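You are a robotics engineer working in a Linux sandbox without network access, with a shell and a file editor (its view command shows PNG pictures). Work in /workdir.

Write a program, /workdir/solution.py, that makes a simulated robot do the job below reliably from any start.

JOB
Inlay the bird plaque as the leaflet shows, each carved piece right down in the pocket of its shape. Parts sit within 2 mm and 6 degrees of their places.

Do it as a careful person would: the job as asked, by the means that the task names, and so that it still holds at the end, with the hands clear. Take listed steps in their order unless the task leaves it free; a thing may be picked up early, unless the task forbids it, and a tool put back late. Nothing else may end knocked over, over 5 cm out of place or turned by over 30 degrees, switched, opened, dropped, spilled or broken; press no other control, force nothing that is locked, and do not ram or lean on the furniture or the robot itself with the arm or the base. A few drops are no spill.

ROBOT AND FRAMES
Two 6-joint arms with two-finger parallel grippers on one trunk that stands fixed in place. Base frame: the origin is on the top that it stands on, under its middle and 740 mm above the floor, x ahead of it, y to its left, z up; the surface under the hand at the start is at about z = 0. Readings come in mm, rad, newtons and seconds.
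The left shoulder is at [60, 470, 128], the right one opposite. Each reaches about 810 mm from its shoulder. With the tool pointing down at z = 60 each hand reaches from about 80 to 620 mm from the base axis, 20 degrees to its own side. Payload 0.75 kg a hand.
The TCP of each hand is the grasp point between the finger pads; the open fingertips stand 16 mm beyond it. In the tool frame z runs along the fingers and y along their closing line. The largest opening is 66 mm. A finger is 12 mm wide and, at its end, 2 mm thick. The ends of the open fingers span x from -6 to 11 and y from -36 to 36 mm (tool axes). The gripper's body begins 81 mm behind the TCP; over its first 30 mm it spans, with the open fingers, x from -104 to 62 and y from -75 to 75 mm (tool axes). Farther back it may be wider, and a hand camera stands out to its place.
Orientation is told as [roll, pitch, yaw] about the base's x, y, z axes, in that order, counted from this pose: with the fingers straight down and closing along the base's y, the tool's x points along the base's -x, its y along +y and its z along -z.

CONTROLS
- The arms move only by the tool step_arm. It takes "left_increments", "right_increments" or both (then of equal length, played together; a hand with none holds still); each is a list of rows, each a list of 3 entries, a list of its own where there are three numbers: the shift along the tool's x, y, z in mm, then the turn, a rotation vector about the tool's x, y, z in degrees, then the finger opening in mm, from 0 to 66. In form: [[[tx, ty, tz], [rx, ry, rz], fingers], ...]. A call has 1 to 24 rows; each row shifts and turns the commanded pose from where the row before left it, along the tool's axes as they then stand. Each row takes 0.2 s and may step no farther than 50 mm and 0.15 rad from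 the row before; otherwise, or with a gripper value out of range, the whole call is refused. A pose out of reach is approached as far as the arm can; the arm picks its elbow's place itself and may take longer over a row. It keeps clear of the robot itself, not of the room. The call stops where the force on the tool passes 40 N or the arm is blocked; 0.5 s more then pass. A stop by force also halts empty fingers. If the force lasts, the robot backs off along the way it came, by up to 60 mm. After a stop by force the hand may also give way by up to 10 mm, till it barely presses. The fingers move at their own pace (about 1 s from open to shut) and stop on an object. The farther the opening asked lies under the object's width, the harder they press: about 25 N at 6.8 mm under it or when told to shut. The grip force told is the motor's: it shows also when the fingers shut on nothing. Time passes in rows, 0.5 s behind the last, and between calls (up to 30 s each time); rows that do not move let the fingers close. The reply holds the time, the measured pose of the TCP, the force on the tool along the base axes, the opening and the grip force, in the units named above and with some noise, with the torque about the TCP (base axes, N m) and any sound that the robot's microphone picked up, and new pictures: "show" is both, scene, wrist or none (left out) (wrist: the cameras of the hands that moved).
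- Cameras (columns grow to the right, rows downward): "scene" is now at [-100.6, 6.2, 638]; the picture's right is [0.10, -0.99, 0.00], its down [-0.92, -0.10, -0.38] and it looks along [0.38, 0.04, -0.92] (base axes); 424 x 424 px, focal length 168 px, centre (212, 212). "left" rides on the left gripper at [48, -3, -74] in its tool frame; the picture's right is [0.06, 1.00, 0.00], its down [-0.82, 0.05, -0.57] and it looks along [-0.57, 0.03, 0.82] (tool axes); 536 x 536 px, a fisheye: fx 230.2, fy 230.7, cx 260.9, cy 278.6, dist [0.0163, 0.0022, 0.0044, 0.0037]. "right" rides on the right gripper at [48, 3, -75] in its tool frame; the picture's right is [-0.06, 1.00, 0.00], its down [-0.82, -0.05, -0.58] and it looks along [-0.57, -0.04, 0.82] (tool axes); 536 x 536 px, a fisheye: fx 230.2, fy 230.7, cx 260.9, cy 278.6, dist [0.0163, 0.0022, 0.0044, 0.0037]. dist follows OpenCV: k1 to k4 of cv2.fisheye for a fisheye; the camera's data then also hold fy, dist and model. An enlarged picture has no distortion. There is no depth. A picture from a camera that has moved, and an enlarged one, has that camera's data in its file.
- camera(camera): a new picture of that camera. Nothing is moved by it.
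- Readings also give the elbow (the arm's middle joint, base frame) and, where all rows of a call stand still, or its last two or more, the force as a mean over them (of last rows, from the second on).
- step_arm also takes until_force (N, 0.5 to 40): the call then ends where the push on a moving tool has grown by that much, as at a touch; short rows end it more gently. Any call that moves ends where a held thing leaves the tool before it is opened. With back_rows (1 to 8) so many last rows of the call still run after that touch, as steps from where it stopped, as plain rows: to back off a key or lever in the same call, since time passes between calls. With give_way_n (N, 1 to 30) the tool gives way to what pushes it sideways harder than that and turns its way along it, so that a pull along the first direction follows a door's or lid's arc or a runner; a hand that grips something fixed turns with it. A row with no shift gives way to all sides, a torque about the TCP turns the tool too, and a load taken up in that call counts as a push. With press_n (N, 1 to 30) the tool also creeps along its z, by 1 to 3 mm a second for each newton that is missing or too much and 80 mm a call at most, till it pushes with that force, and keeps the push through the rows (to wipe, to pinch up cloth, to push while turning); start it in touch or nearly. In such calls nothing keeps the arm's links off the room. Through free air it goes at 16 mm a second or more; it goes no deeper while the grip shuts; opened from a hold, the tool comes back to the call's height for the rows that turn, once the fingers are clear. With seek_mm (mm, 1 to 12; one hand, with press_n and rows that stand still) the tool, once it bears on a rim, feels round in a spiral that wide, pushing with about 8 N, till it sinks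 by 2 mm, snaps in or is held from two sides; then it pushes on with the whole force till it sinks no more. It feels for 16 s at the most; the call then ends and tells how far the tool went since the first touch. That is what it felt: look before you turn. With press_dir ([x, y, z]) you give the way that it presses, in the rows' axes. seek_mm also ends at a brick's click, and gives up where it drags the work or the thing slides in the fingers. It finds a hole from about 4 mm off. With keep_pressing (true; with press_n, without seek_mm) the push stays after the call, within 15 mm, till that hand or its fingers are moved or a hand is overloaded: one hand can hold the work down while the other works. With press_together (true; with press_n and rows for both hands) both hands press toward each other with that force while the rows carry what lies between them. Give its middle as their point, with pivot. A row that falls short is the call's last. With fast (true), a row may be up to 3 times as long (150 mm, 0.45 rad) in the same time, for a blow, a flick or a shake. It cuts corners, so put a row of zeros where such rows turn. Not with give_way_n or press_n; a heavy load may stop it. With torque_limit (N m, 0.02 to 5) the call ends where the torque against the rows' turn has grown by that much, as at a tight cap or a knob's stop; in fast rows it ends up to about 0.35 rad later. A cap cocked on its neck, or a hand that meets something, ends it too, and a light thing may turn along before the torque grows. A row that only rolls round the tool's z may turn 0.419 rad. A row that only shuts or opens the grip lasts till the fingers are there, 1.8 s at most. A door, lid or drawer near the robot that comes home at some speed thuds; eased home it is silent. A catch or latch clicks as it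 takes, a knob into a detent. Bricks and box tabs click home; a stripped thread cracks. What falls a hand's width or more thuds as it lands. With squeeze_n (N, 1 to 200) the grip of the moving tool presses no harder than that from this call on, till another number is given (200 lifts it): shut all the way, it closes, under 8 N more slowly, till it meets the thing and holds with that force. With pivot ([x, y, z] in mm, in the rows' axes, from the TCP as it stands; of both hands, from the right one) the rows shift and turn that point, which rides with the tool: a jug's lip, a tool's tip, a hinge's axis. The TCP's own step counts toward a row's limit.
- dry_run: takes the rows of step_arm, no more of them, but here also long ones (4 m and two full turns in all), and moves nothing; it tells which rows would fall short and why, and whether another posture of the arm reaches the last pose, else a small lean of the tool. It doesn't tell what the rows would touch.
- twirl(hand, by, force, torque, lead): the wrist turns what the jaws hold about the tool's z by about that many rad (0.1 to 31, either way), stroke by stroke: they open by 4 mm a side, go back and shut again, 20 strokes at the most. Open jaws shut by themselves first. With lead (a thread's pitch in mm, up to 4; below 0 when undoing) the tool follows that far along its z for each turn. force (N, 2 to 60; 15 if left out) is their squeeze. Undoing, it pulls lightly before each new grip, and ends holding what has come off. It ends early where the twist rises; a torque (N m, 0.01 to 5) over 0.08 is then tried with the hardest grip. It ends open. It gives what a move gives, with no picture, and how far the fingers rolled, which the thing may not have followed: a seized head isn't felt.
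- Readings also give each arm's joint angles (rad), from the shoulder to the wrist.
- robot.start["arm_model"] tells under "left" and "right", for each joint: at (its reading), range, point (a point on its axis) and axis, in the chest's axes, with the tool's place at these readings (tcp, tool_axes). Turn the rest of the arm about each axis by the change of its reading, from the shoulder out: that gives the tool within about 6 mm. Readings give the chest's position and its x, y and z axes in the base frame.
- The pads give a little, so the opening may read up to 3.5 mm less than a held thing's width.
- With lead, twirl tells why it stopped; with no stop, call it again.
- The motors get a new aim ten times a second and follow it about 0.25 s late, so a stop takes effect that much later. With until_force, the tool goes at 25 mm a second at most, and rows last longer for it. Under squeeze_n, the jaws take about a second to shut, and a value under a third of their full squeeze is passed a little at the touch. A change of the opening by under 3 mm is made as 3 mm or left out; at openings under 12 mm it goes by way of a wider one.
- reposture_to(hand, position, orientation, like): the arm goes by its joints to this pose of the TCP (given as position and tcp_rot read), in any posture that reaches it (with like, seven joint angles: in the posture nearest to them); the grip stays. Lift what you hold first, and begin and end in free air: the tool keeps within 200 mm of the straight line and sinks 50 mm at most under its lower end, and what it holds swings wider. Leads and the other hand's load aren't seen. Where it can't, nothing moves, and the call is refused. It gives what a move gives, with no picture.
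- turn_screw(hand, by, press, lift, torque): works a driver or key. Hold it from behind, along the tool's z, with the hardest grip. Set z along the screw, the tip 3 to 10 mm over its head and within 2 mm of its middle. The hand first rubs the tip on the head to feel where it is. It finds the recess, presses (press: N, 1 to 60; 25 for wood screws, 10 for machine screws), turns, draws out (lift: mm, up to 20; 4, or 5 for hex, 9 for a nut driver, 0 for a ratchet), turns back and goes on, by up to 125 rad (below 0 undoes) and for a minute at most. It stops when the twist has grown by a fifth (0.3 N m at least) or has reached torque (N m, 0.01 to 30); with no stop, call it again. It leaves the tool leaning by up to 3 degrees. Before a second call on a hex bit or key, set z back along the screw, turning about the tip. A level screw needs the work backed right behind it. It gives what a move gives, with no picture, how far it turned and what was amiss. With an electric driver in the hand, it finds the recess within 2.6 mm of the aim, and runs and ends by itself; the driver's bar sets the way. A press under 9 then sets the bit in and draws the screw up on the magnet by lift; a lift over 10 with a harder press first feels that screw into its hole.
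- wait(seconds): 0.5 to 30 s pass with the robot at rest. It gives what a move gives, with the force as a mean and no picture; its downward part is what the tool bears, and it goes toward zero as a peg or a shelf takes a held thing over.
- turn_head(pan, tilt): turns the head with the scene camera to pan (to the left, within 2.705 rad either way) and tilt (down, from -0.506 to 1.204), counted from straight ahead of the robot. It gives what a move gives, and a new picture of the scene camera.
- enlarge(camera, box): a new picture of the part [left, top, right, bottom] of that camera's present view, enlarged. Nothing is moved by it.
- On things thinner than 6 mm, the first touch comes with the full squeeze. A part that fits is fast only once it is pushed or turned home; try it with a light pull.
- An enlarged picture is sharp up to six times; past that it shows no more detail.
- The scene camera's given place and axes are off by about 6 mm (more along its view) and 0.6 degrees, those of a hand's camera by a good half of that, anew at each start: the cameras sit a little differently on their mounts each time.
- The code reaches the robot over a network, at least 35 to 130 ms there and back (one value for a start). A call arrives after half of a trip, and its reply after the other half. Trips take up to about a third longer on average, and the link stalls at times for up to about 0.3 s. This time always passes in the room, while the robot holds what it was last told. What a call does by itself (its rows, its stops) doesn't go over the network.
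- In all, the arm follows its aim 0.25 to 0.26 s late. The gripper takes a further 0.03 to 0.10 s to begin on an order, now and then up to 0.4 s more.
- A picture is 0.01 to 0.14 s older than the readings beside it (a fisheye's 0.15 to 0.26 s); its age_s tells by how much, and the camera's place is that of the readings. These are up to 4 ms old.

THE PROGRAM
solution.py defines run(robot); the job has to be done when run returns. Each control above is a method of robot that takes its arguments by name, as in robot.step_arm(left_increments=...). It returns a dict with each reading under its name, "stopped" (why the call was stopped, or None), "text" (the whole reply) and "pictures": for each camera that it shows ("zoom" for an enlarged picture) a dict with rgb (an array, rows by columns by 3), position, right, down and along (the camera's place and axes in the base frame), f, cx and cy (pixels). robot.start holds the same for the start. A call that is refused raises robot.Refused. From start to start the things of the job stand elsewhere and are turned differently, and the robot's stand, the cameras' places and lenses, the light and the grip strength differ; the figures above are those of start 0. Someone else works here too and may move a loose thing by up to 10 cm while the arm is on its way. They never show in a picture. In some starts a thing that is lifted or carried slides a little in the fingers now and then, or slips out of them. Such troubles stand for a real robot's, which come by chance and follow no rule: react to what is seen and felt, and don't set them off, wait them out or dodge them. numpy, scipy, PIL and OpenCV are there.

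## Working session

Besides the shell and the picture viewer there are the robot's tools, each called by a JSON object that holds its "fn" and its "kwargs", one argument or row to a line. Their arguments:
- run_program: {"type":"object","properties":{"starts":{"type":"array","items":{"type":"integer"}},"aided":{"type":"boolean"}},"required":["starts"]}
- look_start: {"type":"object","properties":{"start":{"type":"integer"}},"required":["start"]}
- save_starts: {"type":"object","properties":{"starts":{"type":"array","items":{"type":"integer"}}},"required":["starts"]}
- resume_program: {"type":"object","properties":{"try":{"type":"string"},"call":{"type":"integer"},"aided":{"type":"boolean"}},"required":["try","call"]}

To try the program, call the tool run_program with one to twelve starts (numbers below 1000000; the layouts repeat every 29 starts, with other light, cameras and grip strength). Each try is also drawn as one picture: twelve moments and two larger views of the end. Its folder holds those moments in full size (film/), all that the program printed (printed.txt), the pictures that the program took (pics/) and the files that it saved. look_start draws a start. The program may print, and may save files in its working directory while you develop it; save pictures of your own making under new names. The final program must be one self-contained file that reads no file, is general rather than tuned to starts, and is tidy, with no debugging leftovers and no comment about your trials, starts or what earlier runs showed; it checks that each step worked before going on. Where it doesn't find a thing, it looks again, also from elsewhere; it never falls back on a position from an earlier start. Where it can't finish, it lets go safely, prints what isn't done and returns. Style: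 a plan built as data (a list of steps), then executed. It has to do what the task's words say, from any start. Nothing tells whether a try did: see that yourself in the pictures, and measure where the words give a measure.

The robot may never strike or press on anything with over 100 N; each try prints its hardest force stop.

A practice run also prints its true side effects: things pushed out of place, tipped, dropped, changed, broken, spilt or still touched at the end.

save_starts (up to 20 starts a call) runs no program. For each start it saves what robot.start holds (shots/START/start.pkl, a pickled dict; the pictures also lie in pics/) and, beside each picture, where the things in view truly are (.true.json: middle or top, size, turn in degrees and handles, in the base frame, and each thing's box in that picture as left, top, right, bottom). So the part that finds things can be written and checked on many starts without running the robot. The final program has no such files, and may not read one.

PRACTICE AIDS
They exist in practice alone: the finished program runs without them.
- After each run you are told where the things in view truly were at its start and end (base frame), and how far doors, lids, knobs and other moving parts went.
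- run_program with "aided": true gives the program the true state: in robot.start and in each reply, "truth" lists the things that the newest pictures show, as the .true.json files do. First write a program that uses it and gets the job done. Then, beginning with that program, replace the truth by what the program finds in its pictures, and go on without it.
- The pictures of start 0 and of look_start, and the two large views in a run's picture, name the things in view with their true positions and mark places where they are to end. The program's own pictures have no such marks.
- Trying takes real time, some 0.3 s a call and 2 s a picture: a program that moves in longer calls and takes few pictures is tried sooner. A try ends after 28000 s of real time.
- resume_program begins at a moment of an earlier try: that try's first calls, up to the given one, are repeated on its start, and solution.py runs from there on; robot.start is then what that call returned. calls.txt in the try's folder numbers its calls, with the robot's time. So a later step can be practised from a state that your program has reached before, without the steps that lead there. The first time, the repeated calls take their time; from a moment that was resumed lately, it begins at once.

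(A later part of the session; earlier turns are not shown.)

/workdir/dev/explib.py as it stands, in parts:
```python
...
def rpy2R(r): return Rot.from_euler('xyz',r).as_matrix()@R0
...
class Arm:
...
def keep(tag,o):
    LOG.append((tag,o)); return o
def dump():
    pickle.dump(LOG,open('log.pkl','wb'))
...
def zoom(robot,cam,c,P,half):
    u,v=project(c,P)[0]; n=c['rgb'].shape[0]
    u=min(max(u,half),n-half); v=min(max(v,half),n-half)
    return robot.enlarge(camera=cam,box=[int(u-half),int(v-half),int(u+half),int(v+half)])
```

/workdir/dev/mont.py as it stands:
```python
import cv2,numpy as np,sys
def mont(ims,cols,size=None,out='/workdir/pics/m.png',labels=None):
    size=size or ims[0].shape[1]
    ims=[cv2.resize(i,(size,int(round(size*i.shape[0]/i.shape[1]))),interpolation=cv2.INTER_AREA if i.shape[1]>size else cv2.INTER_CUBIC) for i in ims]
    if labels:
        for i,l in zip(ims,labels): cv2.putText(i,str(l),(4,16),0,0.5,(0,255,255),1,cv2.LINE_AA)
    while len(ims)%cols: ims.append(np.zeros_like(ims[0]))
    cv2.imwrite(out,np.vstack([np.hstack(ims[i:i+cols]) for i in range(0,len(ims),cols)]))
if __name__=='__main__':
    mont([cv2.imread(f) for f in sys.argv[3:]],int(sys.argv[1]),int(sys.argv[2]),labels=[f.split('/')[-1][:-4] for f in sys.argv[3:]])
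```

{"fn": "run_program", "kwargs": {
  "starts": [0],
  "aided": true
}}

```text
start 0: the program ran to its end; ended at 189 s after 190 calls; force stops 4, the hardest at 61 N; side effects: none; picture: runs/006_start0/film.png
truly, at the start (base frame, mm): walnut plaque middle [318.0, 22.0, 12.0], turned -77.0 degrees; bird body middle [401.0, 350.0, 16.0], turned -102.0 degrees; bird wing middle [411.0, 246.0, 15.0], turned -65.0 degrees; bird tail middle [325.0, 234.0, 16.0], turned -125.0 degrees; branch middle [281.0, 351.0, 15.0], turned -80.0 degrees; long leaf middle [396.0, -176.0, 15.0], turned -91.0 degrees; long leaf middle [395.0, -252.0, 15.0], turned -106.0 degrees; long leaf middle [393.0, -328.0, 15.0], turned -151.0 degrees; short leaf middle [291.0, -174.0, 15.0], turned -121.0 degrees; short leaf middle [291.0, -250.0, 15.0], turned -81.0 degrees; short leaf middle [289.0, -325.0, 15.0], turned -26.0 degrees; berry middle [119.0, 283.0, 9.0], turned -159.0 degrees; berry middle [260.0, 215.0, 15.0], turned -90.0 degrees; leaf tray middle [350.0, -252.0, 8.0], turned -91.0 degrees; bird tray middle [355.0, 305.0, 8.0], turned -90.0 degrees; leaflet middle [612.0, 25.0, 133.0], turned -90.0 degrees
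truly, at the end (base frame, mm): walnut plaque middle [324.0, 8.0, 12.0], turned -74.0 degrees; bird body middle [320.0, 318.0, 16.0], turned -97.0 degrees; bird wing middle [340.0, 216.0, 15.0], turned -60.0 degrees; bird tail middle [254.0, 196.0, 16.0], turned -119.0 degrees; branch middle [201.0, 309.0, 15.0], turned -75.0 degrees; long leaf middle [396.0, -176.0, 15.0], turned -91.0 degrees; long leaf middle [395.0, -252.0, 15.0], turned -106.0 degrees; long leaf middle [393.0, -328.0, 15.0], turned -151.0 degrees; short leaf middle [292.0, -175.0, 15.0], turned -121.0 degrees; short leaf middle [291.0, -250.0, 15.0], turned -81.0 degrees; short leaf middle [289.0, -325.0, 15.0], turned -26.0 degrees; berry middle [92.0, 270.0, 9.0], turned 163.0 degrees; berry middle [192.0, 171.0, 15.0], turned -85.0 degrees; leaf tray middle [350.0, -253.0, 8.0], turned -91.0 degrees; bird tray middle [277.0, 270.0, 8.0], turned -85.0 degrees; duster middle [321.0, -521.0, 19.0], its own corners [[269.0, -541.0, 7.0], [227.0, -470.0, 1.0], [317.0, -547.0, 44.0], [369.0, -599.0, 1.0]], 21% lying open
.295] F [-2.3, -2.0, 0.3] w 66.0 None
right t 157.8 cmd [ 335. -252.   55.] [ 0.   -0.45  0.  ] got [336.5, -250.8, 53.4] [-0.002, -0.441, -0.017] F [0.8, 1.3, -1.2] w 66.0 None
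right t 158.7 cmd [ 335. -252.   55.] [ 0.   -0.45  0.  ] got [336.1, -251.2, 53.3] [-0.002, -0.442, -0.014] F [2.7, 2.9, 0.2] w 66.0 None
right t 161.5 cmd [ 373.3 -307.9   55. ] [ 0.   -0.45  1.2 ] got [368.4, -304.0, 53.9] [0.004, -0.452, 1.203] F [-1.9, -0.5, 0.4] w 66.0 None
right t 162.5 cmd [ 373.3 -307.9   55. ] [ 0.   -0.45  1.2 ] got [368.1, -303.8, 54.1] [0.007, -0.454, 1.206] F [-2.7, -1.0, 0.9] w 66.0 None
right t 165.1 cmd [ 373.3 -307.9  110. ] [0. 0. 0.] got [370.5, -307.9, 109.1] [0.002, 0.005, 0.007] F [-2.6, -0.8, 0.6] w 66.0 None
right t 166.4 cmd [ 339. -250.   60.] [0. 0. 0.] got [340.0, -248.2, 64.0] [0.005, -0.003, 0.004] F [1.1, 0.1, 0.7] w 66.0 None
right t 167.4 cmd [ 339. -250.   60.] [0. 0. 0.] got [340.0, -248.2, 63.7] [0.005, -0.003, 0.004] F [0.8, -0.1, 0.9] w 66.0 None
right t 168.8 cmd [ 261. -250.   55.] [0. 0. 0.] got [260.8, -248.0, 53.1] [-0.005, 0.007, 0.002] F [1.6, 1.4, -1.1] w 66.0 None
right t 169.8 cmd [ 261. -250.   55.] [0. 0. 0.] got [260.4, -248.4, 53.4] [-0.005, 0.007, 0.002] F [2.9, 2.1, 0.3] w 66.0 None
right t 172.4 cmd [ 283.  -278.9   55. ] [0.  0.  1.3] got [281.4, -275.1, 53.6] [0.003, 0.005, 1.302] F [1.7, 1.5, -1.0] w 66.0 None
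right t 173.3 cmd [ 283.  -278.9   55. ] [0.  0.  1.3] got [281.3, -275.4, 53.6] [0.005, 0.004, 1.307] F [1.7, 1.9, -0.4] w 66.0 None
right t 177.9 cmd [ 283.  -221.1   55. ] [ 0.   0.  -1.3] got [281.4, -221.8, 55.7] [-0.005, -0.004, -1.293] F [-0.9, -2.7, 0.3] w 66.0 None
right t 178.9 cmd [ 283.  -221.1   55. ] [ 0.   0.  -1.3] got [281.4, -221.7, 55.8] [-0.005, -0.004, -1.295] F [-0.9, -1.7, -0.1] w 66.0 None
right t 181.7 cmd [ 231. -250.   55.] [ 0.   -0.45  0.  ] got [232.3, -248.2, 55.0] [-0.003, -0.447, -0.016] F [0.7, 1.9, -0.3] w 66.0 None
right t 182.6 cmd [ 231. -250.   55.] [ 0.   -0.45  0.  ] got [232.2, -248.5, 55.0] [-0.003, -0.449, -0.012] F [-0.2, 2.3, -1.3] w 66.0 None
right t 185.2 cmd [ 269.3 -305.9   55. ] [ 0.   -0.45  1.2 ] got [263.5, -303.4, 54.2] [0.002, -0.454, 1.199] F [-1.8, -0.7, 0.2] w 66.0 None
right t 186.2 cmd [ 269.3 -305.9   55. ] [ 0.   -0.45  1.2 ] got [263.8, -302.8, 54.9] [0.007, -0.452, 1.201] F [-2.7, -0.1, -0.8] w 66.0 None
right t 188.8 cmd [ 269.3 -305.9  110. ] [0. 0. 0.] got [266.4, -306.0, 109.4] [0.002, -0.004, 0.007] F [-1.8, -1.2, -0.9] w 66.0 None
```

```bash
cd /workdir; cut -c1-220 runs/006_start0/printed.txt | head -80 | awk 'NR%2==0 || !/None$/'
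```

```text
left t 3.1 cmd [378.  22. 150.] [0. 0. 0.] got [379.2, 23.9, 148.6] [0.007, 0.005, 0.0] F [-3.6, 5.5, -2.0] w 0.0 None
left t 5.7 cmd [428.  22. 130.] [0.  0.2 0. ] got [391.4, 19.9, 144.9] [0.004, 0.051, 0.007] F [-1.9, 2.2, -0.7] w 0.0 None
left t 8.4 cmd [318. -68. 130.] [ 0.   0.1 -1.4] got [379.8, 13.2, 142.3] [0.016, 0.049, -0.125] F [-1.5, 2.2, 0.5] w 0.0 None
left t 14.2 cmd [318. 112. 130.] [0.  0.1 1.3] got [254.3, 54.7, 129.7] [-0.056, 0.106, 1.886] F [2.1, -4.2, 1.1] w 0.0 None
left t 19.1 cmd [278.  22. 140.] [0.  0.1 0. ] got [270.6, -40.2, 144.4] [-0.024, 0.052, 0.606] F [-1.8, 4.8, -1.4] w 66.0 None
left t 22.9 cmd [300. 300. 150.] [0. 0. 0.] got [132.6, 198.5, 148.7] [-0.031, -0.044, 0.599] F [0.9, -1.9, 0.2] w 66.0 None
left t 26.0 cmd [449. 350.  60.] [0. 0. 0.] got [232.0, 321.4, 66.4] [-0.049, -0.04, 0.598] F [-0.3, -0.9, 1.7] w 66.0 None
left t 28.4 cmd [371. 350.  55.] [0. 0. 0.] got [168.0, 278.3, 59.4] [-0.047, -0.04, 0.6] F [1.4, -0.2, 1.3] w 66.0 None
left t 31.9 cmd [393.  321.1  55. ] [0.  0.  1.3] got [198.8, 272.2, 57.1] [-0.051, 0.017, 1.885] F [-1.7, 2.2, -0.1] w 66.0 None
left t 36.7 cmd [393.  378.9  55. ] [ 0.   0.  -1.3] got [170.0, 316.6, 51.1] [0.04, -0.024, -0.614] F [-0.5, 1.0, -0.6] w 66.0 stopped in row 20 (left hand): the arm was blocked (upper arm on something outside); the com
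left t 37.6 cmd [393.  378.9  55. ] [ 0.   0.  -1.3] got [170.1, 316.4, 51.2] [0.04, -0.024, -0.614] F [0.1, 1.4, -0.2] w 66.0 None
left t 41.4 cmd [341. 350.  55.] [ 0.   -0.45  0.  ] got [151.0, 261.4, 50.2] [-0.021, -0.497, 0.695] F [0.7, 2.7, -0.3] w 66.0 None
left t 43.7 cmd [379.3 405.9  55. ] [ 0.   -0.45 -1.2 ] got [145.4, 308.2, 46.3] [0.044, -0.484, -0.119] F [0.2, 0.1, -1.7] w 66.0 stopped in row 9 (left hand): the arm was blocked (upper arm on something outside); the c
left t 44.6 cmd [379.3 405.9  55. ] [ 0.   -0.45 -1.2 ] got [146.8, 305.9, 48.2] [0.04, -0.49, -0.122] F [-1.0, 0.5, -0.7] w 66.0 None
left t 46.0 cmd [379.3 405.9 110. ] [0. 0. 0.] got [138.9, 300.7, 57.2] [-0.002, -0.415, 0.086] F [0.1, -1.1, 1.3] w 66.0 stopped in row 4 (left hand): the arm was blocked (upper arm on something outside); the commanded 
left t 48.1 cmd [459. 246.  60.] [0. 0. 0.] got [240.2, 153.5, 39.9] [0.016, -0.414, 0.065] F [-1.4, 2.6, -0.6] w 66.0 None
left t 50.8 cmd [381. 246.  55.] [0. 0. 0.] got [206.3, 138.1, 35.0] [-0.035, -0.475, 0.082] F [0.5, -1.4, 3.0] w 65.6 stopped in row 4 (left hand): the force on the tool passed its limit at 40 N (the readings are from a
left t 54.6 cmd [403.  217.1  55. ] [0.  0.  1.3] got [227.2, 114.1, 45.2] [-0.452, -0.117, 1.36] F [-0.2, 1.9, 0.9] w 66.0 None
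left t 60.2 cmd [403.  274.9  55. ] [ 0.   0.  -1.3] got [224.9, 166.8, 44.1] [0.445, -0.133, -1.281] F [0.4, -2.7, -0.5] w 66.0 None
left t 63.9 cmd [351. 246.  55.] [ 0.   -0.45  0.  ] got [191.3, 143.1, 30.7] [-0.028, -0.935, 0.086] F [2.5, 7.9, 12.3] w 64.8 None
left t 67.5 cmd [389.3 301.9  55. ] [ 0.   -0.45 -1.2 ] got [213.5, 191.7, 40.9] [0.513, -0.592, -1.407] F [0.5, -3.1, -0.4] w 66.0 None
left t 71.0 cmd [389.3 301.9 110. ] [0. 0. 0.] got [187.1, 197.9, 86.6] [-0.007, -0.467, 0.026] F [-1.1, 2.2, 0.5] w 66.0 None
left t 73.3 cmd [373. 234.  60.] [0. 0. 0.] got [196.1, 130.5, 35.3] [-0.003, -0.464, 0.031] F [-0.3, 2.9, 0.2] w 66.0 None
left t 74.9 cmd [295. 234.  55.] [0. 0. 0.] got [173.5, 119.9, 32.9] [-0.045, -0.522, 0.058] F [0.9, -0.4, -0.1] w 66.0 stopped in row 4 (left hand): the force on the tool passed its limit at 48 N (the readings are from 
left t 75.8 cmd [295. 234.  55.] [0. 0. 0.] got [173.5, 119.8, 32.9] [-0.045, -0.522, 0.058] F [0.2, -0.4, 0.8] w 66.0 None
left t 79.4 cmd [317.  205.1  55. ] [0.  0.  1.3] got [193.1, 97.3, 46.3] [-0.487, -0.17, 1.239] F [-0.3, 4.1, 0.5] w 66.0 None
left t 85.0 cmd [317.  262.9  55. ] [ 0.   0.  -1.3] got [197.8, 151.0, 46.8] [0.504, -0.096, -1.419] F [-0.9, -2.7, -1.2] w 66.0 None
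left t 88.9 cmd [265. 234.  55.] [ 0.   -0.45  0.  ] got [158.2, 132.9, 31.9] [0.042, -0.984, -0.096] F [-0.4, 12.9, 18.8] w 63.6 None
left t 92.4 cmd [303.3 289.9  55. ] [ 0.   -0.45 -1.2 ] got [189.2, 177.5, 42.7] [0.574, -0.541, -1.573] F [0.6, -1.3, -2.1] w 66.0 None
left t 96.4 cmd [329. 351.  60.] [0. 0. 0.] got [213.2, 237.6, 62.1] [0.033, -0.506, -0.103] F [1.1, -2.6, 0.3] w 66.0 None
left t 98.7 cmd [251. 351.  55.] [0. 0. 0.] got [158.9, 241.8, 28.3] [0.024, -0.536, -0.107] F [6.4, 3.0, 18.2] w 66.0 None
left t 101.1 cmd [273.  322.1  55. ] [0.  0.  1.3] got [167.4, 244.2, 32.6] [-0.131, -0.548, 0.246] F [-1.8, 0.5, 4.4] w 66.0 stopped in row 5 (left hand): the force on the tool passed its limit at 48 N (the readings are
left t 106.7 cmd [273.  379.9  55. ] [ 0.   0.  -1.3] got [209.4, 268.8, 59.0] [0.405, 0.396, -2.316] F [0.0, -1.5, 0.4] w 66.0 None
left t 109.5 cmd [221. 351.  55.] [ 0.   -0.45  0.  ] got [196.0, 289.9, 42.5] [0.604, -0.017, -1.85] F [-3.6, 1.0, 8.7] w 65.6 stopped in row 7 (left hand): the arm was blocked (upper arm on something outside); the comm
left t 113.1 cmd [259.3 406.9  55. ] [ 0.   -0.45 -1.2 ] got [236.3, 243.9, 59.6] [-0.131, 0.26, -2.901] F [-2.0, 1.2, 0.0] w 66.0 None
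left t 116.7 cmd [259.3 406.9 110. ] [0. 0. 0.] got [205.6, 229.6, 99.4] [0.644, 0.366, -1.602] F [1.2, 2.9, -0.2] w 66.0 None
left t 118.4 cmd [308. 215.  60.] [0. 0. 0.] got [165.9, 226.8, 51.1] [0.705, 0.344, -1.585] F [-0.6, 0.7, -0.2] w 62.8 stopped in row 6 (left hand): the force on the tool passed its limit at 61 N (the readings are from 
left t 119.6 cmd [308. 215.  60.] [0. 0. 0.] got [166.4, 226.5, 51.5] [0.698, 0.344, -1.59] F [2.3, -1.2, 1.3] w 64.8 None
left t 121.9 cmd [230. 215.  55.] [0. 0. 0.] got [169.0, 300.6, 73.0] [0.69, 0.337, -1.581] F [0.2, -1.4, -1.3] w 65.6 None
left t 125.5 cmd [252.  186.1  55. ] [0.  0.  1.3] got [149.4, 292.8, 50.0] [0.605, -0.508, -0.571] F [-0.2, 6.8, 7.4] w 64.0 None
left t 131.0 cmd [252.  243.9  55. ] [ 0.   0.  -1.3] got [190.0, 277.5, 80.5] [-0.234, 0.733, -3.096] F [0.7, 0.9, -1.4] w 65.6 None
left t 133.1 cmd [200. 215.  55.] [ 0.   -0.45  0.  ] got [179.8, 303.1, 80.5] [0.362, 0.494, -2.349] F [-0.4, 1.7, -1.4] w 65.6 stopped in row 8 (left hand): the arm was blocked (upper arm on something outside); the com
left t 134.0 cmd [200. 215.  55.] [ 0.   -0.45  0.  ] got [179.9, 302.9, 80.8] [0.362, 0.494, -2.349] F [-0.4, 0.3, -1.5] w 65.6 None
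left t 137.6 cmd [238.3 270.9  55. ] [ 0.   -0.45 -1.2 ] got [197.0, 237.2, 70.6] [-0.696, 0.29, 2.789] F [-0.5, 3.2, 0.4] w 65.6 None
right t 142.5 cmd [ 443. -252.   60.] [0. 0. 0.] got [436.5, -247.4, 60.2] [-0.002, 0.009, 0.005] F [-2.6, -0.7, -0.1] w 66.0 None
right t 144.9 cmd [ 365. -252.   55.] [0. 0. 0.] got [365.5, -250.6, 52.0] [-0.005, 0.012, 0.005] F [2.4, 0.8, 0.0] w 66.0 None
```

View /workdir/runs/006_start0/film.png

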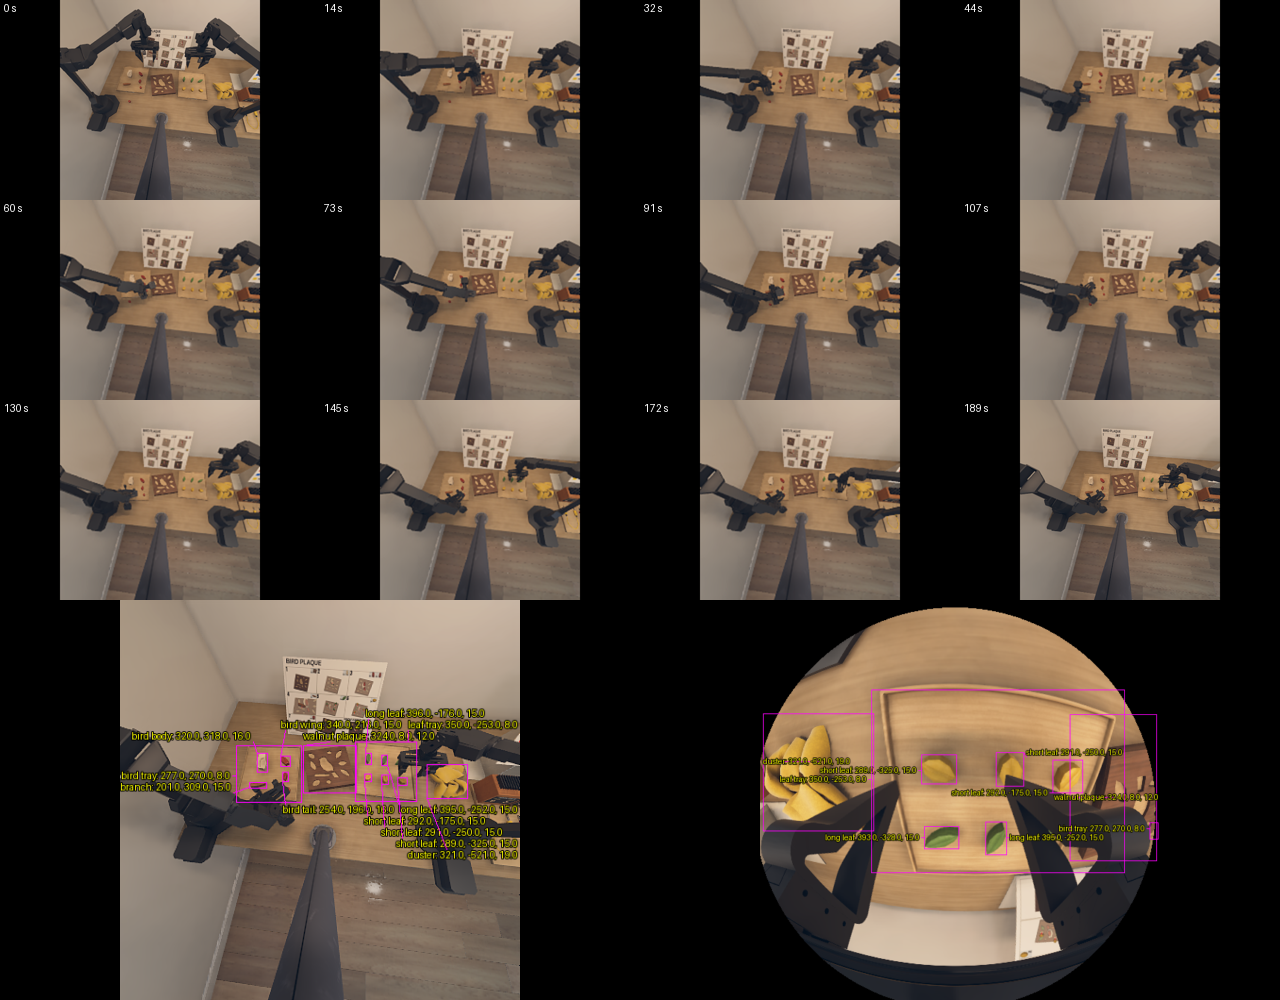

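```bash
cd /workdir; grep -v 'None$' runs/006_start0/printed.txt | cut -c1-700 | sed 's/.*w 6[0-9.]* //' ; python3 -c "
import pickle
L=pickle.load(open('runs/006_start0/log.pkl','rb'))
seen=set()
for tag,o in L:
    if 'clock' in o and 'left_elbow' in o and tag not in seen:
        seen.add(tag); print(tag,o['clock'],o['left_position'],o['left_elbow'],o['left_joint angles'])
        if tag in('plaque1','bird body3'): print(o['text']); print(o.keys())
" | head -90
```

```text
stopped in row 20 (left hand): the arm was blocked (upper arm on something outside); the commanded pose is now the measured one
stopped in row 9 (left hand): the arm was blocked (upper arm on something outside); the commanded pose is now the measured one
stopped in row 4 (left hand): the arm was blocked (upper arm on something outside); the commanded pose is now the measured one
stopped in row 4 (left hand): the force on the tool passed its limit at 40 N (the readings are from after the stop); the commanded pose is now the measured one
stopped in row 4 (left hand): the force on the tool passed its limit at 48 N (the readings are from after the stop); the commanded pose is now the measured one
stopped in row 5 (left hand): the force on the tool passed its limit at 48 N (the readings are from after the stop); the commanded pose is now the measured one
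stopped in row 7 (left hand): the arm was blocked (upper arm on something outside); the commanded pose is now the measured one
(left hand): the force on the tool passed its limit at 61 N (the readings are from after the stop); the commanded pose is now the measured one
stopped in row 8 (left hand): the arm was blocked (upper arm on something outside); the commanded pose is now the measured one
plaque0 4.5 [379.2, 23.3, 148.9] [207.9, 263.1, 296.9] [0.951, 0.791, 0.0, 0.607, 0.0, 1.752, 0.951]
plaque1 7.0 [391.1, 20.0, 144.4] [231.0, 243.9, 244.0] [0.922, 0.986, 0.0, 0.246, 0.044, 1.946, 0.941]
clock: 7.0
left_position: [391.1, 20.0, 144.4]
left_tcp_rot: [0.005, 0.054, 0.005]
left_contact_force: [-1.2, 1.9, 1.2]
left_mean force: [-1.59, 2.01, -0.21]
left_torque: [0.0, -0.04, 0.05]
left_gripper_width: 0.0
left_grip_force: 20.0
left_joint angles: [0.922, 0.986, 0.0, 0.246, 0.044, 1.946, 0.941]
left_elbow: [231.0, 243.9, 244.0]
right_position: [298.7, -327.2, 199.2]
right_tcp_rot: [0.0, 0.007, 0.004]
right_contact_force: [0.6, 1.6, 1.2]
right_mean force: [1.45, 1.51, 0.55]
right_torque: [-0.01, 0.0, -0.04]
right_gripper_width: 66.0
right_grip_force: 0.1
right_joint angles: [0.536, -0.257, 0.0, 1.943, 0.003, 1.463, 0.532]
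right_elbow: [44.0, -480.0, 432.9]
left joints allow a turn about the tool's z of: [3.84, -2.094]
chest position: [0.0, 0.0, 127.9]
chest axes: [[1.0, 0.0, 0.0], [0.0, 1.0, 0.0], [0.0, 0.0, 1.0]]
head pan, tilt: [0.103, 1.178]
dict_keys(['stopped', 'text', 'clock', 'left_position', 'left_tcp_rot', 'left_contact_force', 'left_mean force', 'left_torque', 'left_gripper_width', 'left_grip_force', 'left_joint angles', 'left_elbow', 'right_position', 'right_tcp_rot', 'right_contact_force', 'right_mean force', 'right_torque', 'right_gripper_width', 'right_grip_force', 'right_joint angles', 'right_elbow', "left joints allow a turn about the tool's z of", 'chest position', 'chest axes', 'head pan, tilt', 'truth', 'pictures'])
plaque2 9.8 [380.2, 13.3, 142.5] [225.9, 237.9, 239.9] [0.949, 1.002, 0.0, 0.222, 0.028, 1.963, 0.831]
plaque3 15.5 [254.2, 54.8, 129.7] [119.0, 337.9, 398.2] [1.154, 0.295, 0.0, 1.51, -0.047, 1.223, 3.056]
plaque4 20.4 [270.6, -40.4, 144.4] [158.0, 243.2, 308.0] [1.162, 0.745, 0.0, 0.705, 0.047, 1.656, 1.773]
bird body0 26.0 [232.0, 321.4, 66.4] [35.0, 492.9, 432.0] [0.738, -0.307, 0.0, 2.464, -0.035, 0.927, 1.354]
bird body1 28.4 [168.0, 278.3, 59.4] [45.2, 500.1, 432.0] [1.1, -0.305, 0.0, 2.492, -0.058, 0.913, 1.731]
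bird body2 31.9 [198.8, 272.2, 57.1] [56.0, 475.9, 434.1] [0.995, -0.218, 0.0, 2.421, -0.056, 0.908, 2.913]
bird body3 37.6 [170.1, 316.4, 51.2] [31.0, 515.2, 429.0] [0.997, -0.374, 0.0, 2.581, -0.058, 0.929, 0.417]
clock: 37.6
left_position: [170.1, 316.4, 51.2]
left_tcp_rot: [0.04, -0.024, -0.614]
left_contact_force: [0.1, 1.4, -0.2]
left_mean force: [0.13, 0.89, -0.53]
left_torque: [0.02, 0.0, 0.0]
left_gripper_width: 66.0
left_grip_force: 0.0
left_joint angles: [0.997, -0.374, 0.0, 2.581, -0.058, 0.929, 0.417]
left_elbow: [31.0, 515.2, 429.0]
right_position: [298.5, -328.5, 199.5]
right_tcp_rot: [0.002, 0.004, 0.002]
right_contact_force: [0.4, -0.1, 1.0]
right_mean force: [0.01, 0.14, 0.09]
right_torque: [-0.01, 0.04, 0.02]
right_gripper_width: 66.0
right_grip_force: 0.0
right_joint angles: [0.532, -0.262, 0.0, 1.946, 0.003, 1.461, 0.531]
right_elbow: [43.1, -480.0, 433.0]
left joints allow a turn about the tool's z of: [3.491, -2.618]
chest position: [0.0, 0.0, 127.9]
chest axes: [[1.0, 0.0, 0.0], [0.0, 1.0, 0.0], [0.0, 0.0, 1.0]]
head pan, tilt: [0.103, 1.178]
hardest press of base, trunk or arm so far: 44 N
stops so far: 1
dict_keys(['stopped', 'text', 'clock', 'left_position', 'left_tcp_rot', 'left_contact_force', 'left_mean force', 'left_torque', 'left_gripper_width', 'left_grip_force', 'left_joint angles', 'left_elbow', 'right_position', 'right_tcp_rot', 'right_contact_force', 'right_mean force', 'right_torque', 'right_gripper_width', 'right_grip_force', 'right_joint angles', 'right_elbow', "left joints allow a turn about the tool's z of", 'chest position', 'chest axes', 'head pan, tilt', 'hardest press of base, trunk or arm so far', 'stops so far', 'truth', 'pictures'])
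bird body4 41.4 [151.0, 261.4, 50.2] [63.0, 423.0, 430.0] [1.513, -0.04, 0.0, 2.361, -0.447, 1.155, 2.454]
bird body5 44.6 [146.8, 305.9, 48.2] [63.1, 529.0, 428.1] [1.62, -0.391, 0.0, 2.709, -0.628, 0.932, 1.915]
bird wing0 49.1 [240.3, 152.9, 39.8] [92.1, 365.8, 413.9] [1.271, 0.169, 0.0, 2.091, -0.539, 0.871, 1.688]
bird wing1 51.8 [206.4, 138.2, 35.0] [78.9, 357.9, 412.1] [1.407, 0.183, 0.0, 2.115, -0.63, 0.869, 1.902]
bird wing2 55.5 [227.6, 113.8, 45.1] [87.0, 344.9, 406.0] [1.356, 0.236, 0.0, 1.988, -0.59, 0.911, 3.054]
bird wing3 61.1 [225.0, 167.2, 43.9] [81.1, 383.9, 421.1] [1.326, 0.098, 0.0, 2.194, -0.623, 0.843, 0.494]
bird wing4 64.9 [191.2, 143.0, 30.7] [45.9, 312.9, 390.1] [1.658, 0.346, 0.0, 2.157, -1.063, 1.148, 2.459]
bird wing5 68.4 [213.4, 191.8, 41.0] [66.9, 438.0, 432.0] [1.367, -0.091, 0.0, 2.627, -1.581, 0.489, 1.539]
bird tail0 73.3 [196.1, 130.5, 35.3] [75.9, 352.8, 410.0] [1.435, 0.201, 0.0, 2.084, -0.604, 0.899, 1.857]
bird tail1 75.8 [173.5, 119.8, 32.9] [65.1, 346.1, 407.0] [1.531, 0.223, 0.0, 2.084, -0.679, 0.915, 2.021]
bird tail2 79.4 [193.1, 97.3, 46.3] [73.1, 337.1, 403.2] [1.477, 0.258, 0.0, 1.969, -0.641, 0.955, 3.061]
bird tail3 85.0 [197.8, 151.0, 46.8] [71.9, 376.0, 419.0] [1.447, 0.117, 0.0, 2.175, -0.674, 0.892, 0.496]
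bird tail4 88.9 [158.2, 132.9, 31.9] [26.9, 310.9, 386.9] [1.775, 0.365, 0.0, 2.161, -1.093, 1.185, 2.449]
bird tail5 92.4 [189.2, 177.5, 42.7] [63.2, 434.9, 432.1] [1.47, -0.082, 0.0, 2.611, -1.536, 0.52, 1.428]
branch0 97.3 [213.1, 237.9, 61.6] [62.1, 461.0, 434.0] [1.33, -0.166, 0.0, 2.454, -0.684, 0.831, 1.7]
branch1 99.7 [158.8, 241.7, 28.3] [60.1, 437.9, 432.2] [1.585, -0.091, 0.0, 2.546, -0.77, 0.824, 2.059]
branch2 102.0 [167.4, 244.2, 32.7] [59.9, 437.1, 432.1] [1.566, -0.087, 0.0, 2.532, -0.777, 0.86, 2.342]
branch3 107.6 [209.6, 269.5, 59.2] [57.0, 484.0, 434.0] [1.356, -0.243, 0.0, 2.567, -0.766, 0.845, -0.511]
branch4 110.5 [196.0, 289.7, 42.7] [50.0, 521.8, 429.1] [1.384, -0.37, 0.0, 2.773, -0.955, 0.663, 0.29]
branch5 114.0 [236.5, 243.6, 59.7] [83.9, 421.1, 429.0] [1.103, -0.017, 0.0, 2.224, -0.33, 1.035, -1.599]
berry0 119.6 [166.4, 226.5, 51.5] [53.0, 377.0, 419.1] [1.649, 0.115, 0.0, 2.295, -0.728, 1.225, 0.367]
berry1 121.9 [169.0, 300.6, 73.0] [59.0, 459.1, 433.9] [1.655, -0.161, 0.0, 2.531, -0.705, 1.253, 0.347]
berry2 125.5 [149.4, 292.8, 50.0] [52.0, 422.1, 430.0] [1.74, -0.037, 0.0, 2.515, -0.677, 1.223, 1.754]
berry3 131.0 [190.0, 277.5, 80.5] [60.1, 442.0, 432.9] [1.562, -0.105, 0.0, 2.44, -0.744, 1.25, -1.037]
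berry4 134.0 [179.9, 302.9, 80.8] [57.8, 527.0, 429.0] [1.531, -0.382, 0.0, 2.611, -0.695, 1.084, -0.522]
berry5 137.6 [197.0, 237.2, 70.6] [77.0, 358.0, 411.9] [1.419, 0.185, 0.0, 2.093, -0.531, 1.442, -1.742]
long leaf0 143.5 [157.2, 217.6, 101.2] [41.0, 367.0, 416.0] [1.752, 0.152, 0.0, 2.176, -0.785, 1.531, -0.276]
long leaf1 145.8 [157.1, 217.6, 101.2] [41.1, 366.9, 415.0] [1.752, 0.154, 0.0, 2.176, -0.785, 1.531, -0.276]
long leaf2 149.4 [157.1, 217.6, 101.1] [41.1, 366.9, 415.0] [1.752, 0.154, 0.0, 2.176, -0.785, 1.531, -0.276]
long leaf3 155.0 [157.0, 217.7, 101.0] [41.1, 366.9, 415.0] [1.752, 0.154, 0.0, 2.178, -0.785, 1.531, -0.276]
long leaf4 158.7 [157.0, 217.7, 100.8] [41.1, 366.9, 415.0] [1.752, 0.154, 0.0, 2.178, -0.785, 1.532, -0.276]
```

```bash
cd /workdir; python3 -c "
import sys,pickle; sys.path.insert(0,'dev')
from mont import *
L=pickle.load(open('runs/006_start0/log.pkl','rb'))
ims=[o['pictures']['zoom']['rgb'][...,::-1].copy() for t,o in L if 'leaf' in t and 'zoom' in o['pictures']]
mont(ims,4,400)
ims=[list(o['pictures'].values())[0]['rgb'][...,::-1].copy() for t,o in L if t=='plaque0']
mont(ims,4,400,'pics/m2.png')
"
```

```text
(no output)
```

View /workdir/pics/m.png

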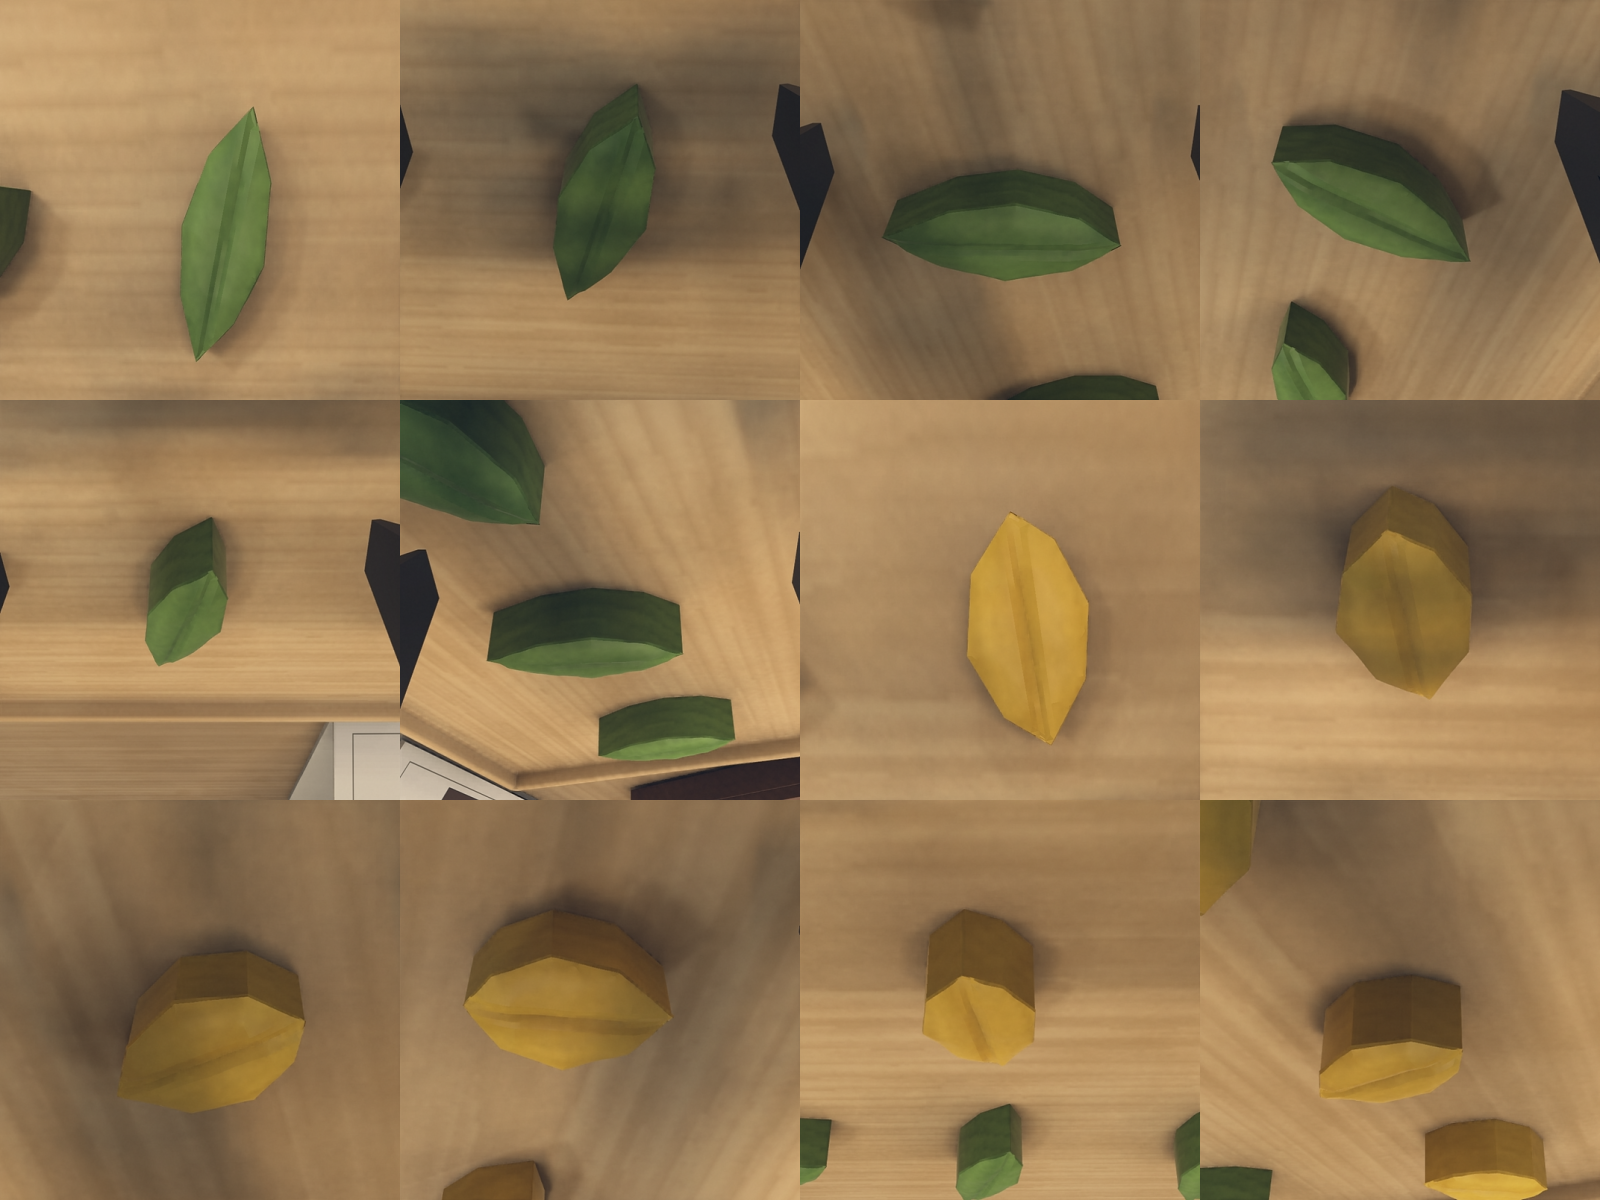

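View /workdir/pics/m2.png

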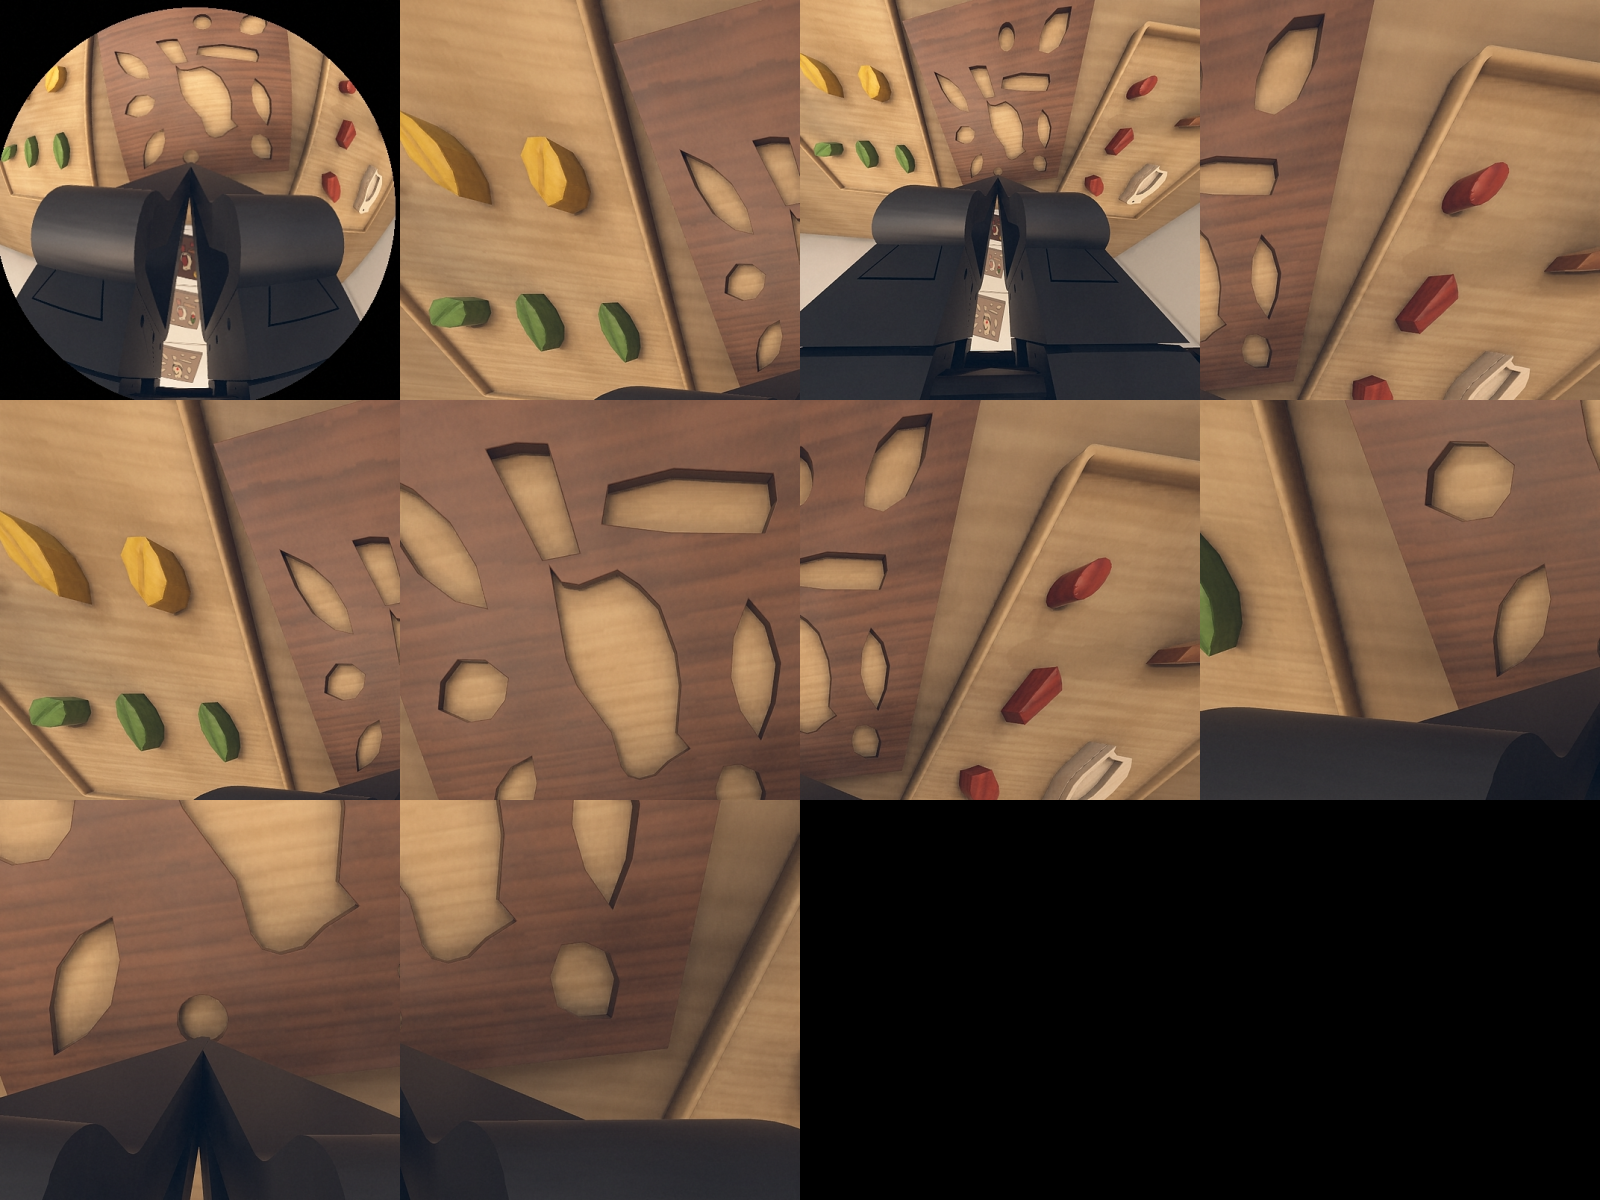

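```bash
cd /workdir; cat >> dev/explib.py <<'E'
def ik(side,p,R):
    s=1 if side=='left' else -1
    z=R[:,2]; w=np.asarray(p,float)-200*z-np.array([60,470*s,128.])
    hd=np.arctan2(w[1],w[0]); r=np.hypot(w[0],w[1]); d=np.linalg.norm(w)
    a,b=305.94,300.
    if d>a+b: return None
    q2=np.arctan2(r,w[2])-np.arccos((a*a+d*d-b*b)/(2*a*d))
    e=np.array([a*np.sin(q2),a*np.cos(q2)])
    fa=np.arctan2(r-e[0],w[2]-e[1]); q2-=0.1974
    F=Rot.from_euler('ZY',[hd,fa]).as_matrix()
    q5,q6,q7=Rot.from_matrix(F.T@R).as_euler('ZYZ')
    return np.array([-s*hd,q2,fa-q2,q5,q6,q7]),d,np.array([60+e[0]*np.cos(hd),470*s+e[0]*np.sin(hd),128+e[1]])
def ok(side,p,R):
    k=ik(side,p,R)
    return k is not None and k[1]<590 and abs(k[2][1])<485
E
python3 - <<'E'
import sys,pickle; sys.path.insert(0,'dev')
from explib import *
L=pickle.load(open('runs/006_start0/log.pkl','rb'))
n=0
for t,o in L:
    if 'left_elbow' in o and t in('plaque0','plaque3','bird body4','branch3','long leaf5','short leaf2','short leaf3'):
        s='right' if 'leaf' in t else 'left'
        k=ik(s,o[s+'_position'],rpy2R(o[s+'_tcp_rot']))
        print(t,np.round(k[0],3),np.round(k[1]),np.round(k[2]),o[s+'_joint angles'],o[s+'_elbow'])
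E
cat > dev/e3.py <<'E'
def run(robot):
    L=Arm(robot,'left'); Rr=Arm(robot,'right')
    T={}
    for t in robot.start['truth']: T.setdefault(t['name'],[]).append(t)
    Rr.go([330,-300,200],rpy2R([0,0,0]))
    pl=np.array(T['walnut plaque'][0]['centre'])+[0,0,12]
    def go(A,p,R,**k):
        for u in np.linspace(0,1,12)[1:]:
            Ru=A.R@Rot.from_rotvec(u*Rot.from_matrix(A.R.T@R).as_rotvec()).as_matrix()
            if not ok(A.side,A.p+u*(np.array(p)-A.p),Ru): print('skip',p); return False
        o=A.go(p,R,**k)
        assert np.linalg.norm(np.array(o[A.side+'_position'])-A.p)<15 and not o['stopped'],o['text']
        return True
    for k,(dx,dy,z,rpy) in enumerate([(0,0,130,[0,0.45,0]),(-70,0,100,[0,0.1,0]),(0,30,120,[0,0.3,-1.4]),(0,0,120,[0,0.2,-0.5]),(0,0,120,[0,0.3,1.3]),(0,40,120,[0,0,0])]):
        A=L
        if not go(A,[pl[0]+dx,pl[1]+dy,z],rpy2R(rpy),g=66 if k<5 else 0): continue
        o=A.go(A.p,n=4,show='wrist'); keep(f'plaque{k}',o); c=o['pictures']['left']
        for a in (-75,0,75):
            for b in (-75,0,75):
                keep(f'plaque{k}',zoom(robot,'left',c,pl+[a,b,0],65))
    go(L,[320,280,130],rpy2R([0,0,0]),g=66)
    for name,A in [('bird body',L),('bird wing',L),('bird tail',L),('branch',L),('berry',L)]:
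        t=[t for t in T[name] if t['centre'][1]<230 or name!='berry'][0]; P=np.array(t['centre'])
        for k,(yaw,back,z,pitch) in enumerate([(0,-48,60,0),(1.3,15,58,0),(0,15,58,0),(-1.3,15,58,0),(-2.6,15,58,0),(-1.2,50,58,-0.4),(0,50,58,-0.4),(1.2,50,58,-0.4)]):
            p=P-back*np.array([np.cos(yaw),np.sin(yaw),0]); p[2]=z
            if not go(A,p,rpy2R([0,pitch,yaw]),step=25): continue
            o=A.go(A.p,n=2,show='wrist'); keep(f'{name}{k}',o); c=o['pictures'][A.side]
            keep(f'{name}{k}',zoom(robot,A.side,c,P,{'bird body':120,'berry':50,'branch':95,'long leaf':75,'bird wing':80}.get(name,65)))
        go(A,[A.p[0],A.p[1]-30,100],rpy2R([0,0,0]))
    dump()
E
cat dev/explib.py dev/e3.py > solution.py
```

```text
plaque0 [ 0.95   0.787  0.612 -0.     1.75  -0.952] 593.0 [208. 263. 297.] [0.951, 0.791, 0.0, 0.607, 0.0, 1.752, 0.951] [207.9, 263.1, 296.9]
plaque3 [ 1.153  0.293  1.512  0.048  1.225 -3.058] 480.0 [118. 338. 398.] [1.154, 0.295, 0.0, 1.51, -0.047, 1.223, 3.056] [119.0, 337.9, 398.2]
bird body4 [ 1.514 -0.043  2.363  0.447  1.156 -2.456] 284.0 [ 63. 423. 430.] [1.513, -0.04, 0.0, 2.361, -0.447, 1.155, 2.454] [63.0, 423.0, 430.0]
branch3 [ 1.357 -0.245  2.568  0.765  0.846  0.513] 228.0 [ 57. 484. 434.] [1.356, -0.243, 0.0, 2.567, -0.766, 0.845, -0.511] [57.0, 484.0, 434.0]
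long leaf5 [ 0.293  0.005  2.268  0.598  0.675 -1.352] 309.0 [ 119. -452.  428.] [0.293, 0.007, 0.0, 2.267, 0.597, 0.674, -1.353] [119.0, -452.1, 428.0]
short leaf2 [ 7.200e-01 -2.400e-02  2.221e+00  2.000e-03  9.510e-01 -5.880e-01] 321.0 [ 100. -435.  429.] [0.719, -0.023, 0.0, 2.22, 0.002, 0.949, -0.59] [99.9, -435.1, 429.1]
short leaf3 [ 8.430e-01  8.200e-02  2.077e+00 -1.000e-03  9.900e-01  2.138e+00] 358.0 [ 116. -407.  422.] [0.841, 0.084, 0.0, 2.077, 0.002, 0.986, 2.136] [115.9, -407.0, 422.0]
```

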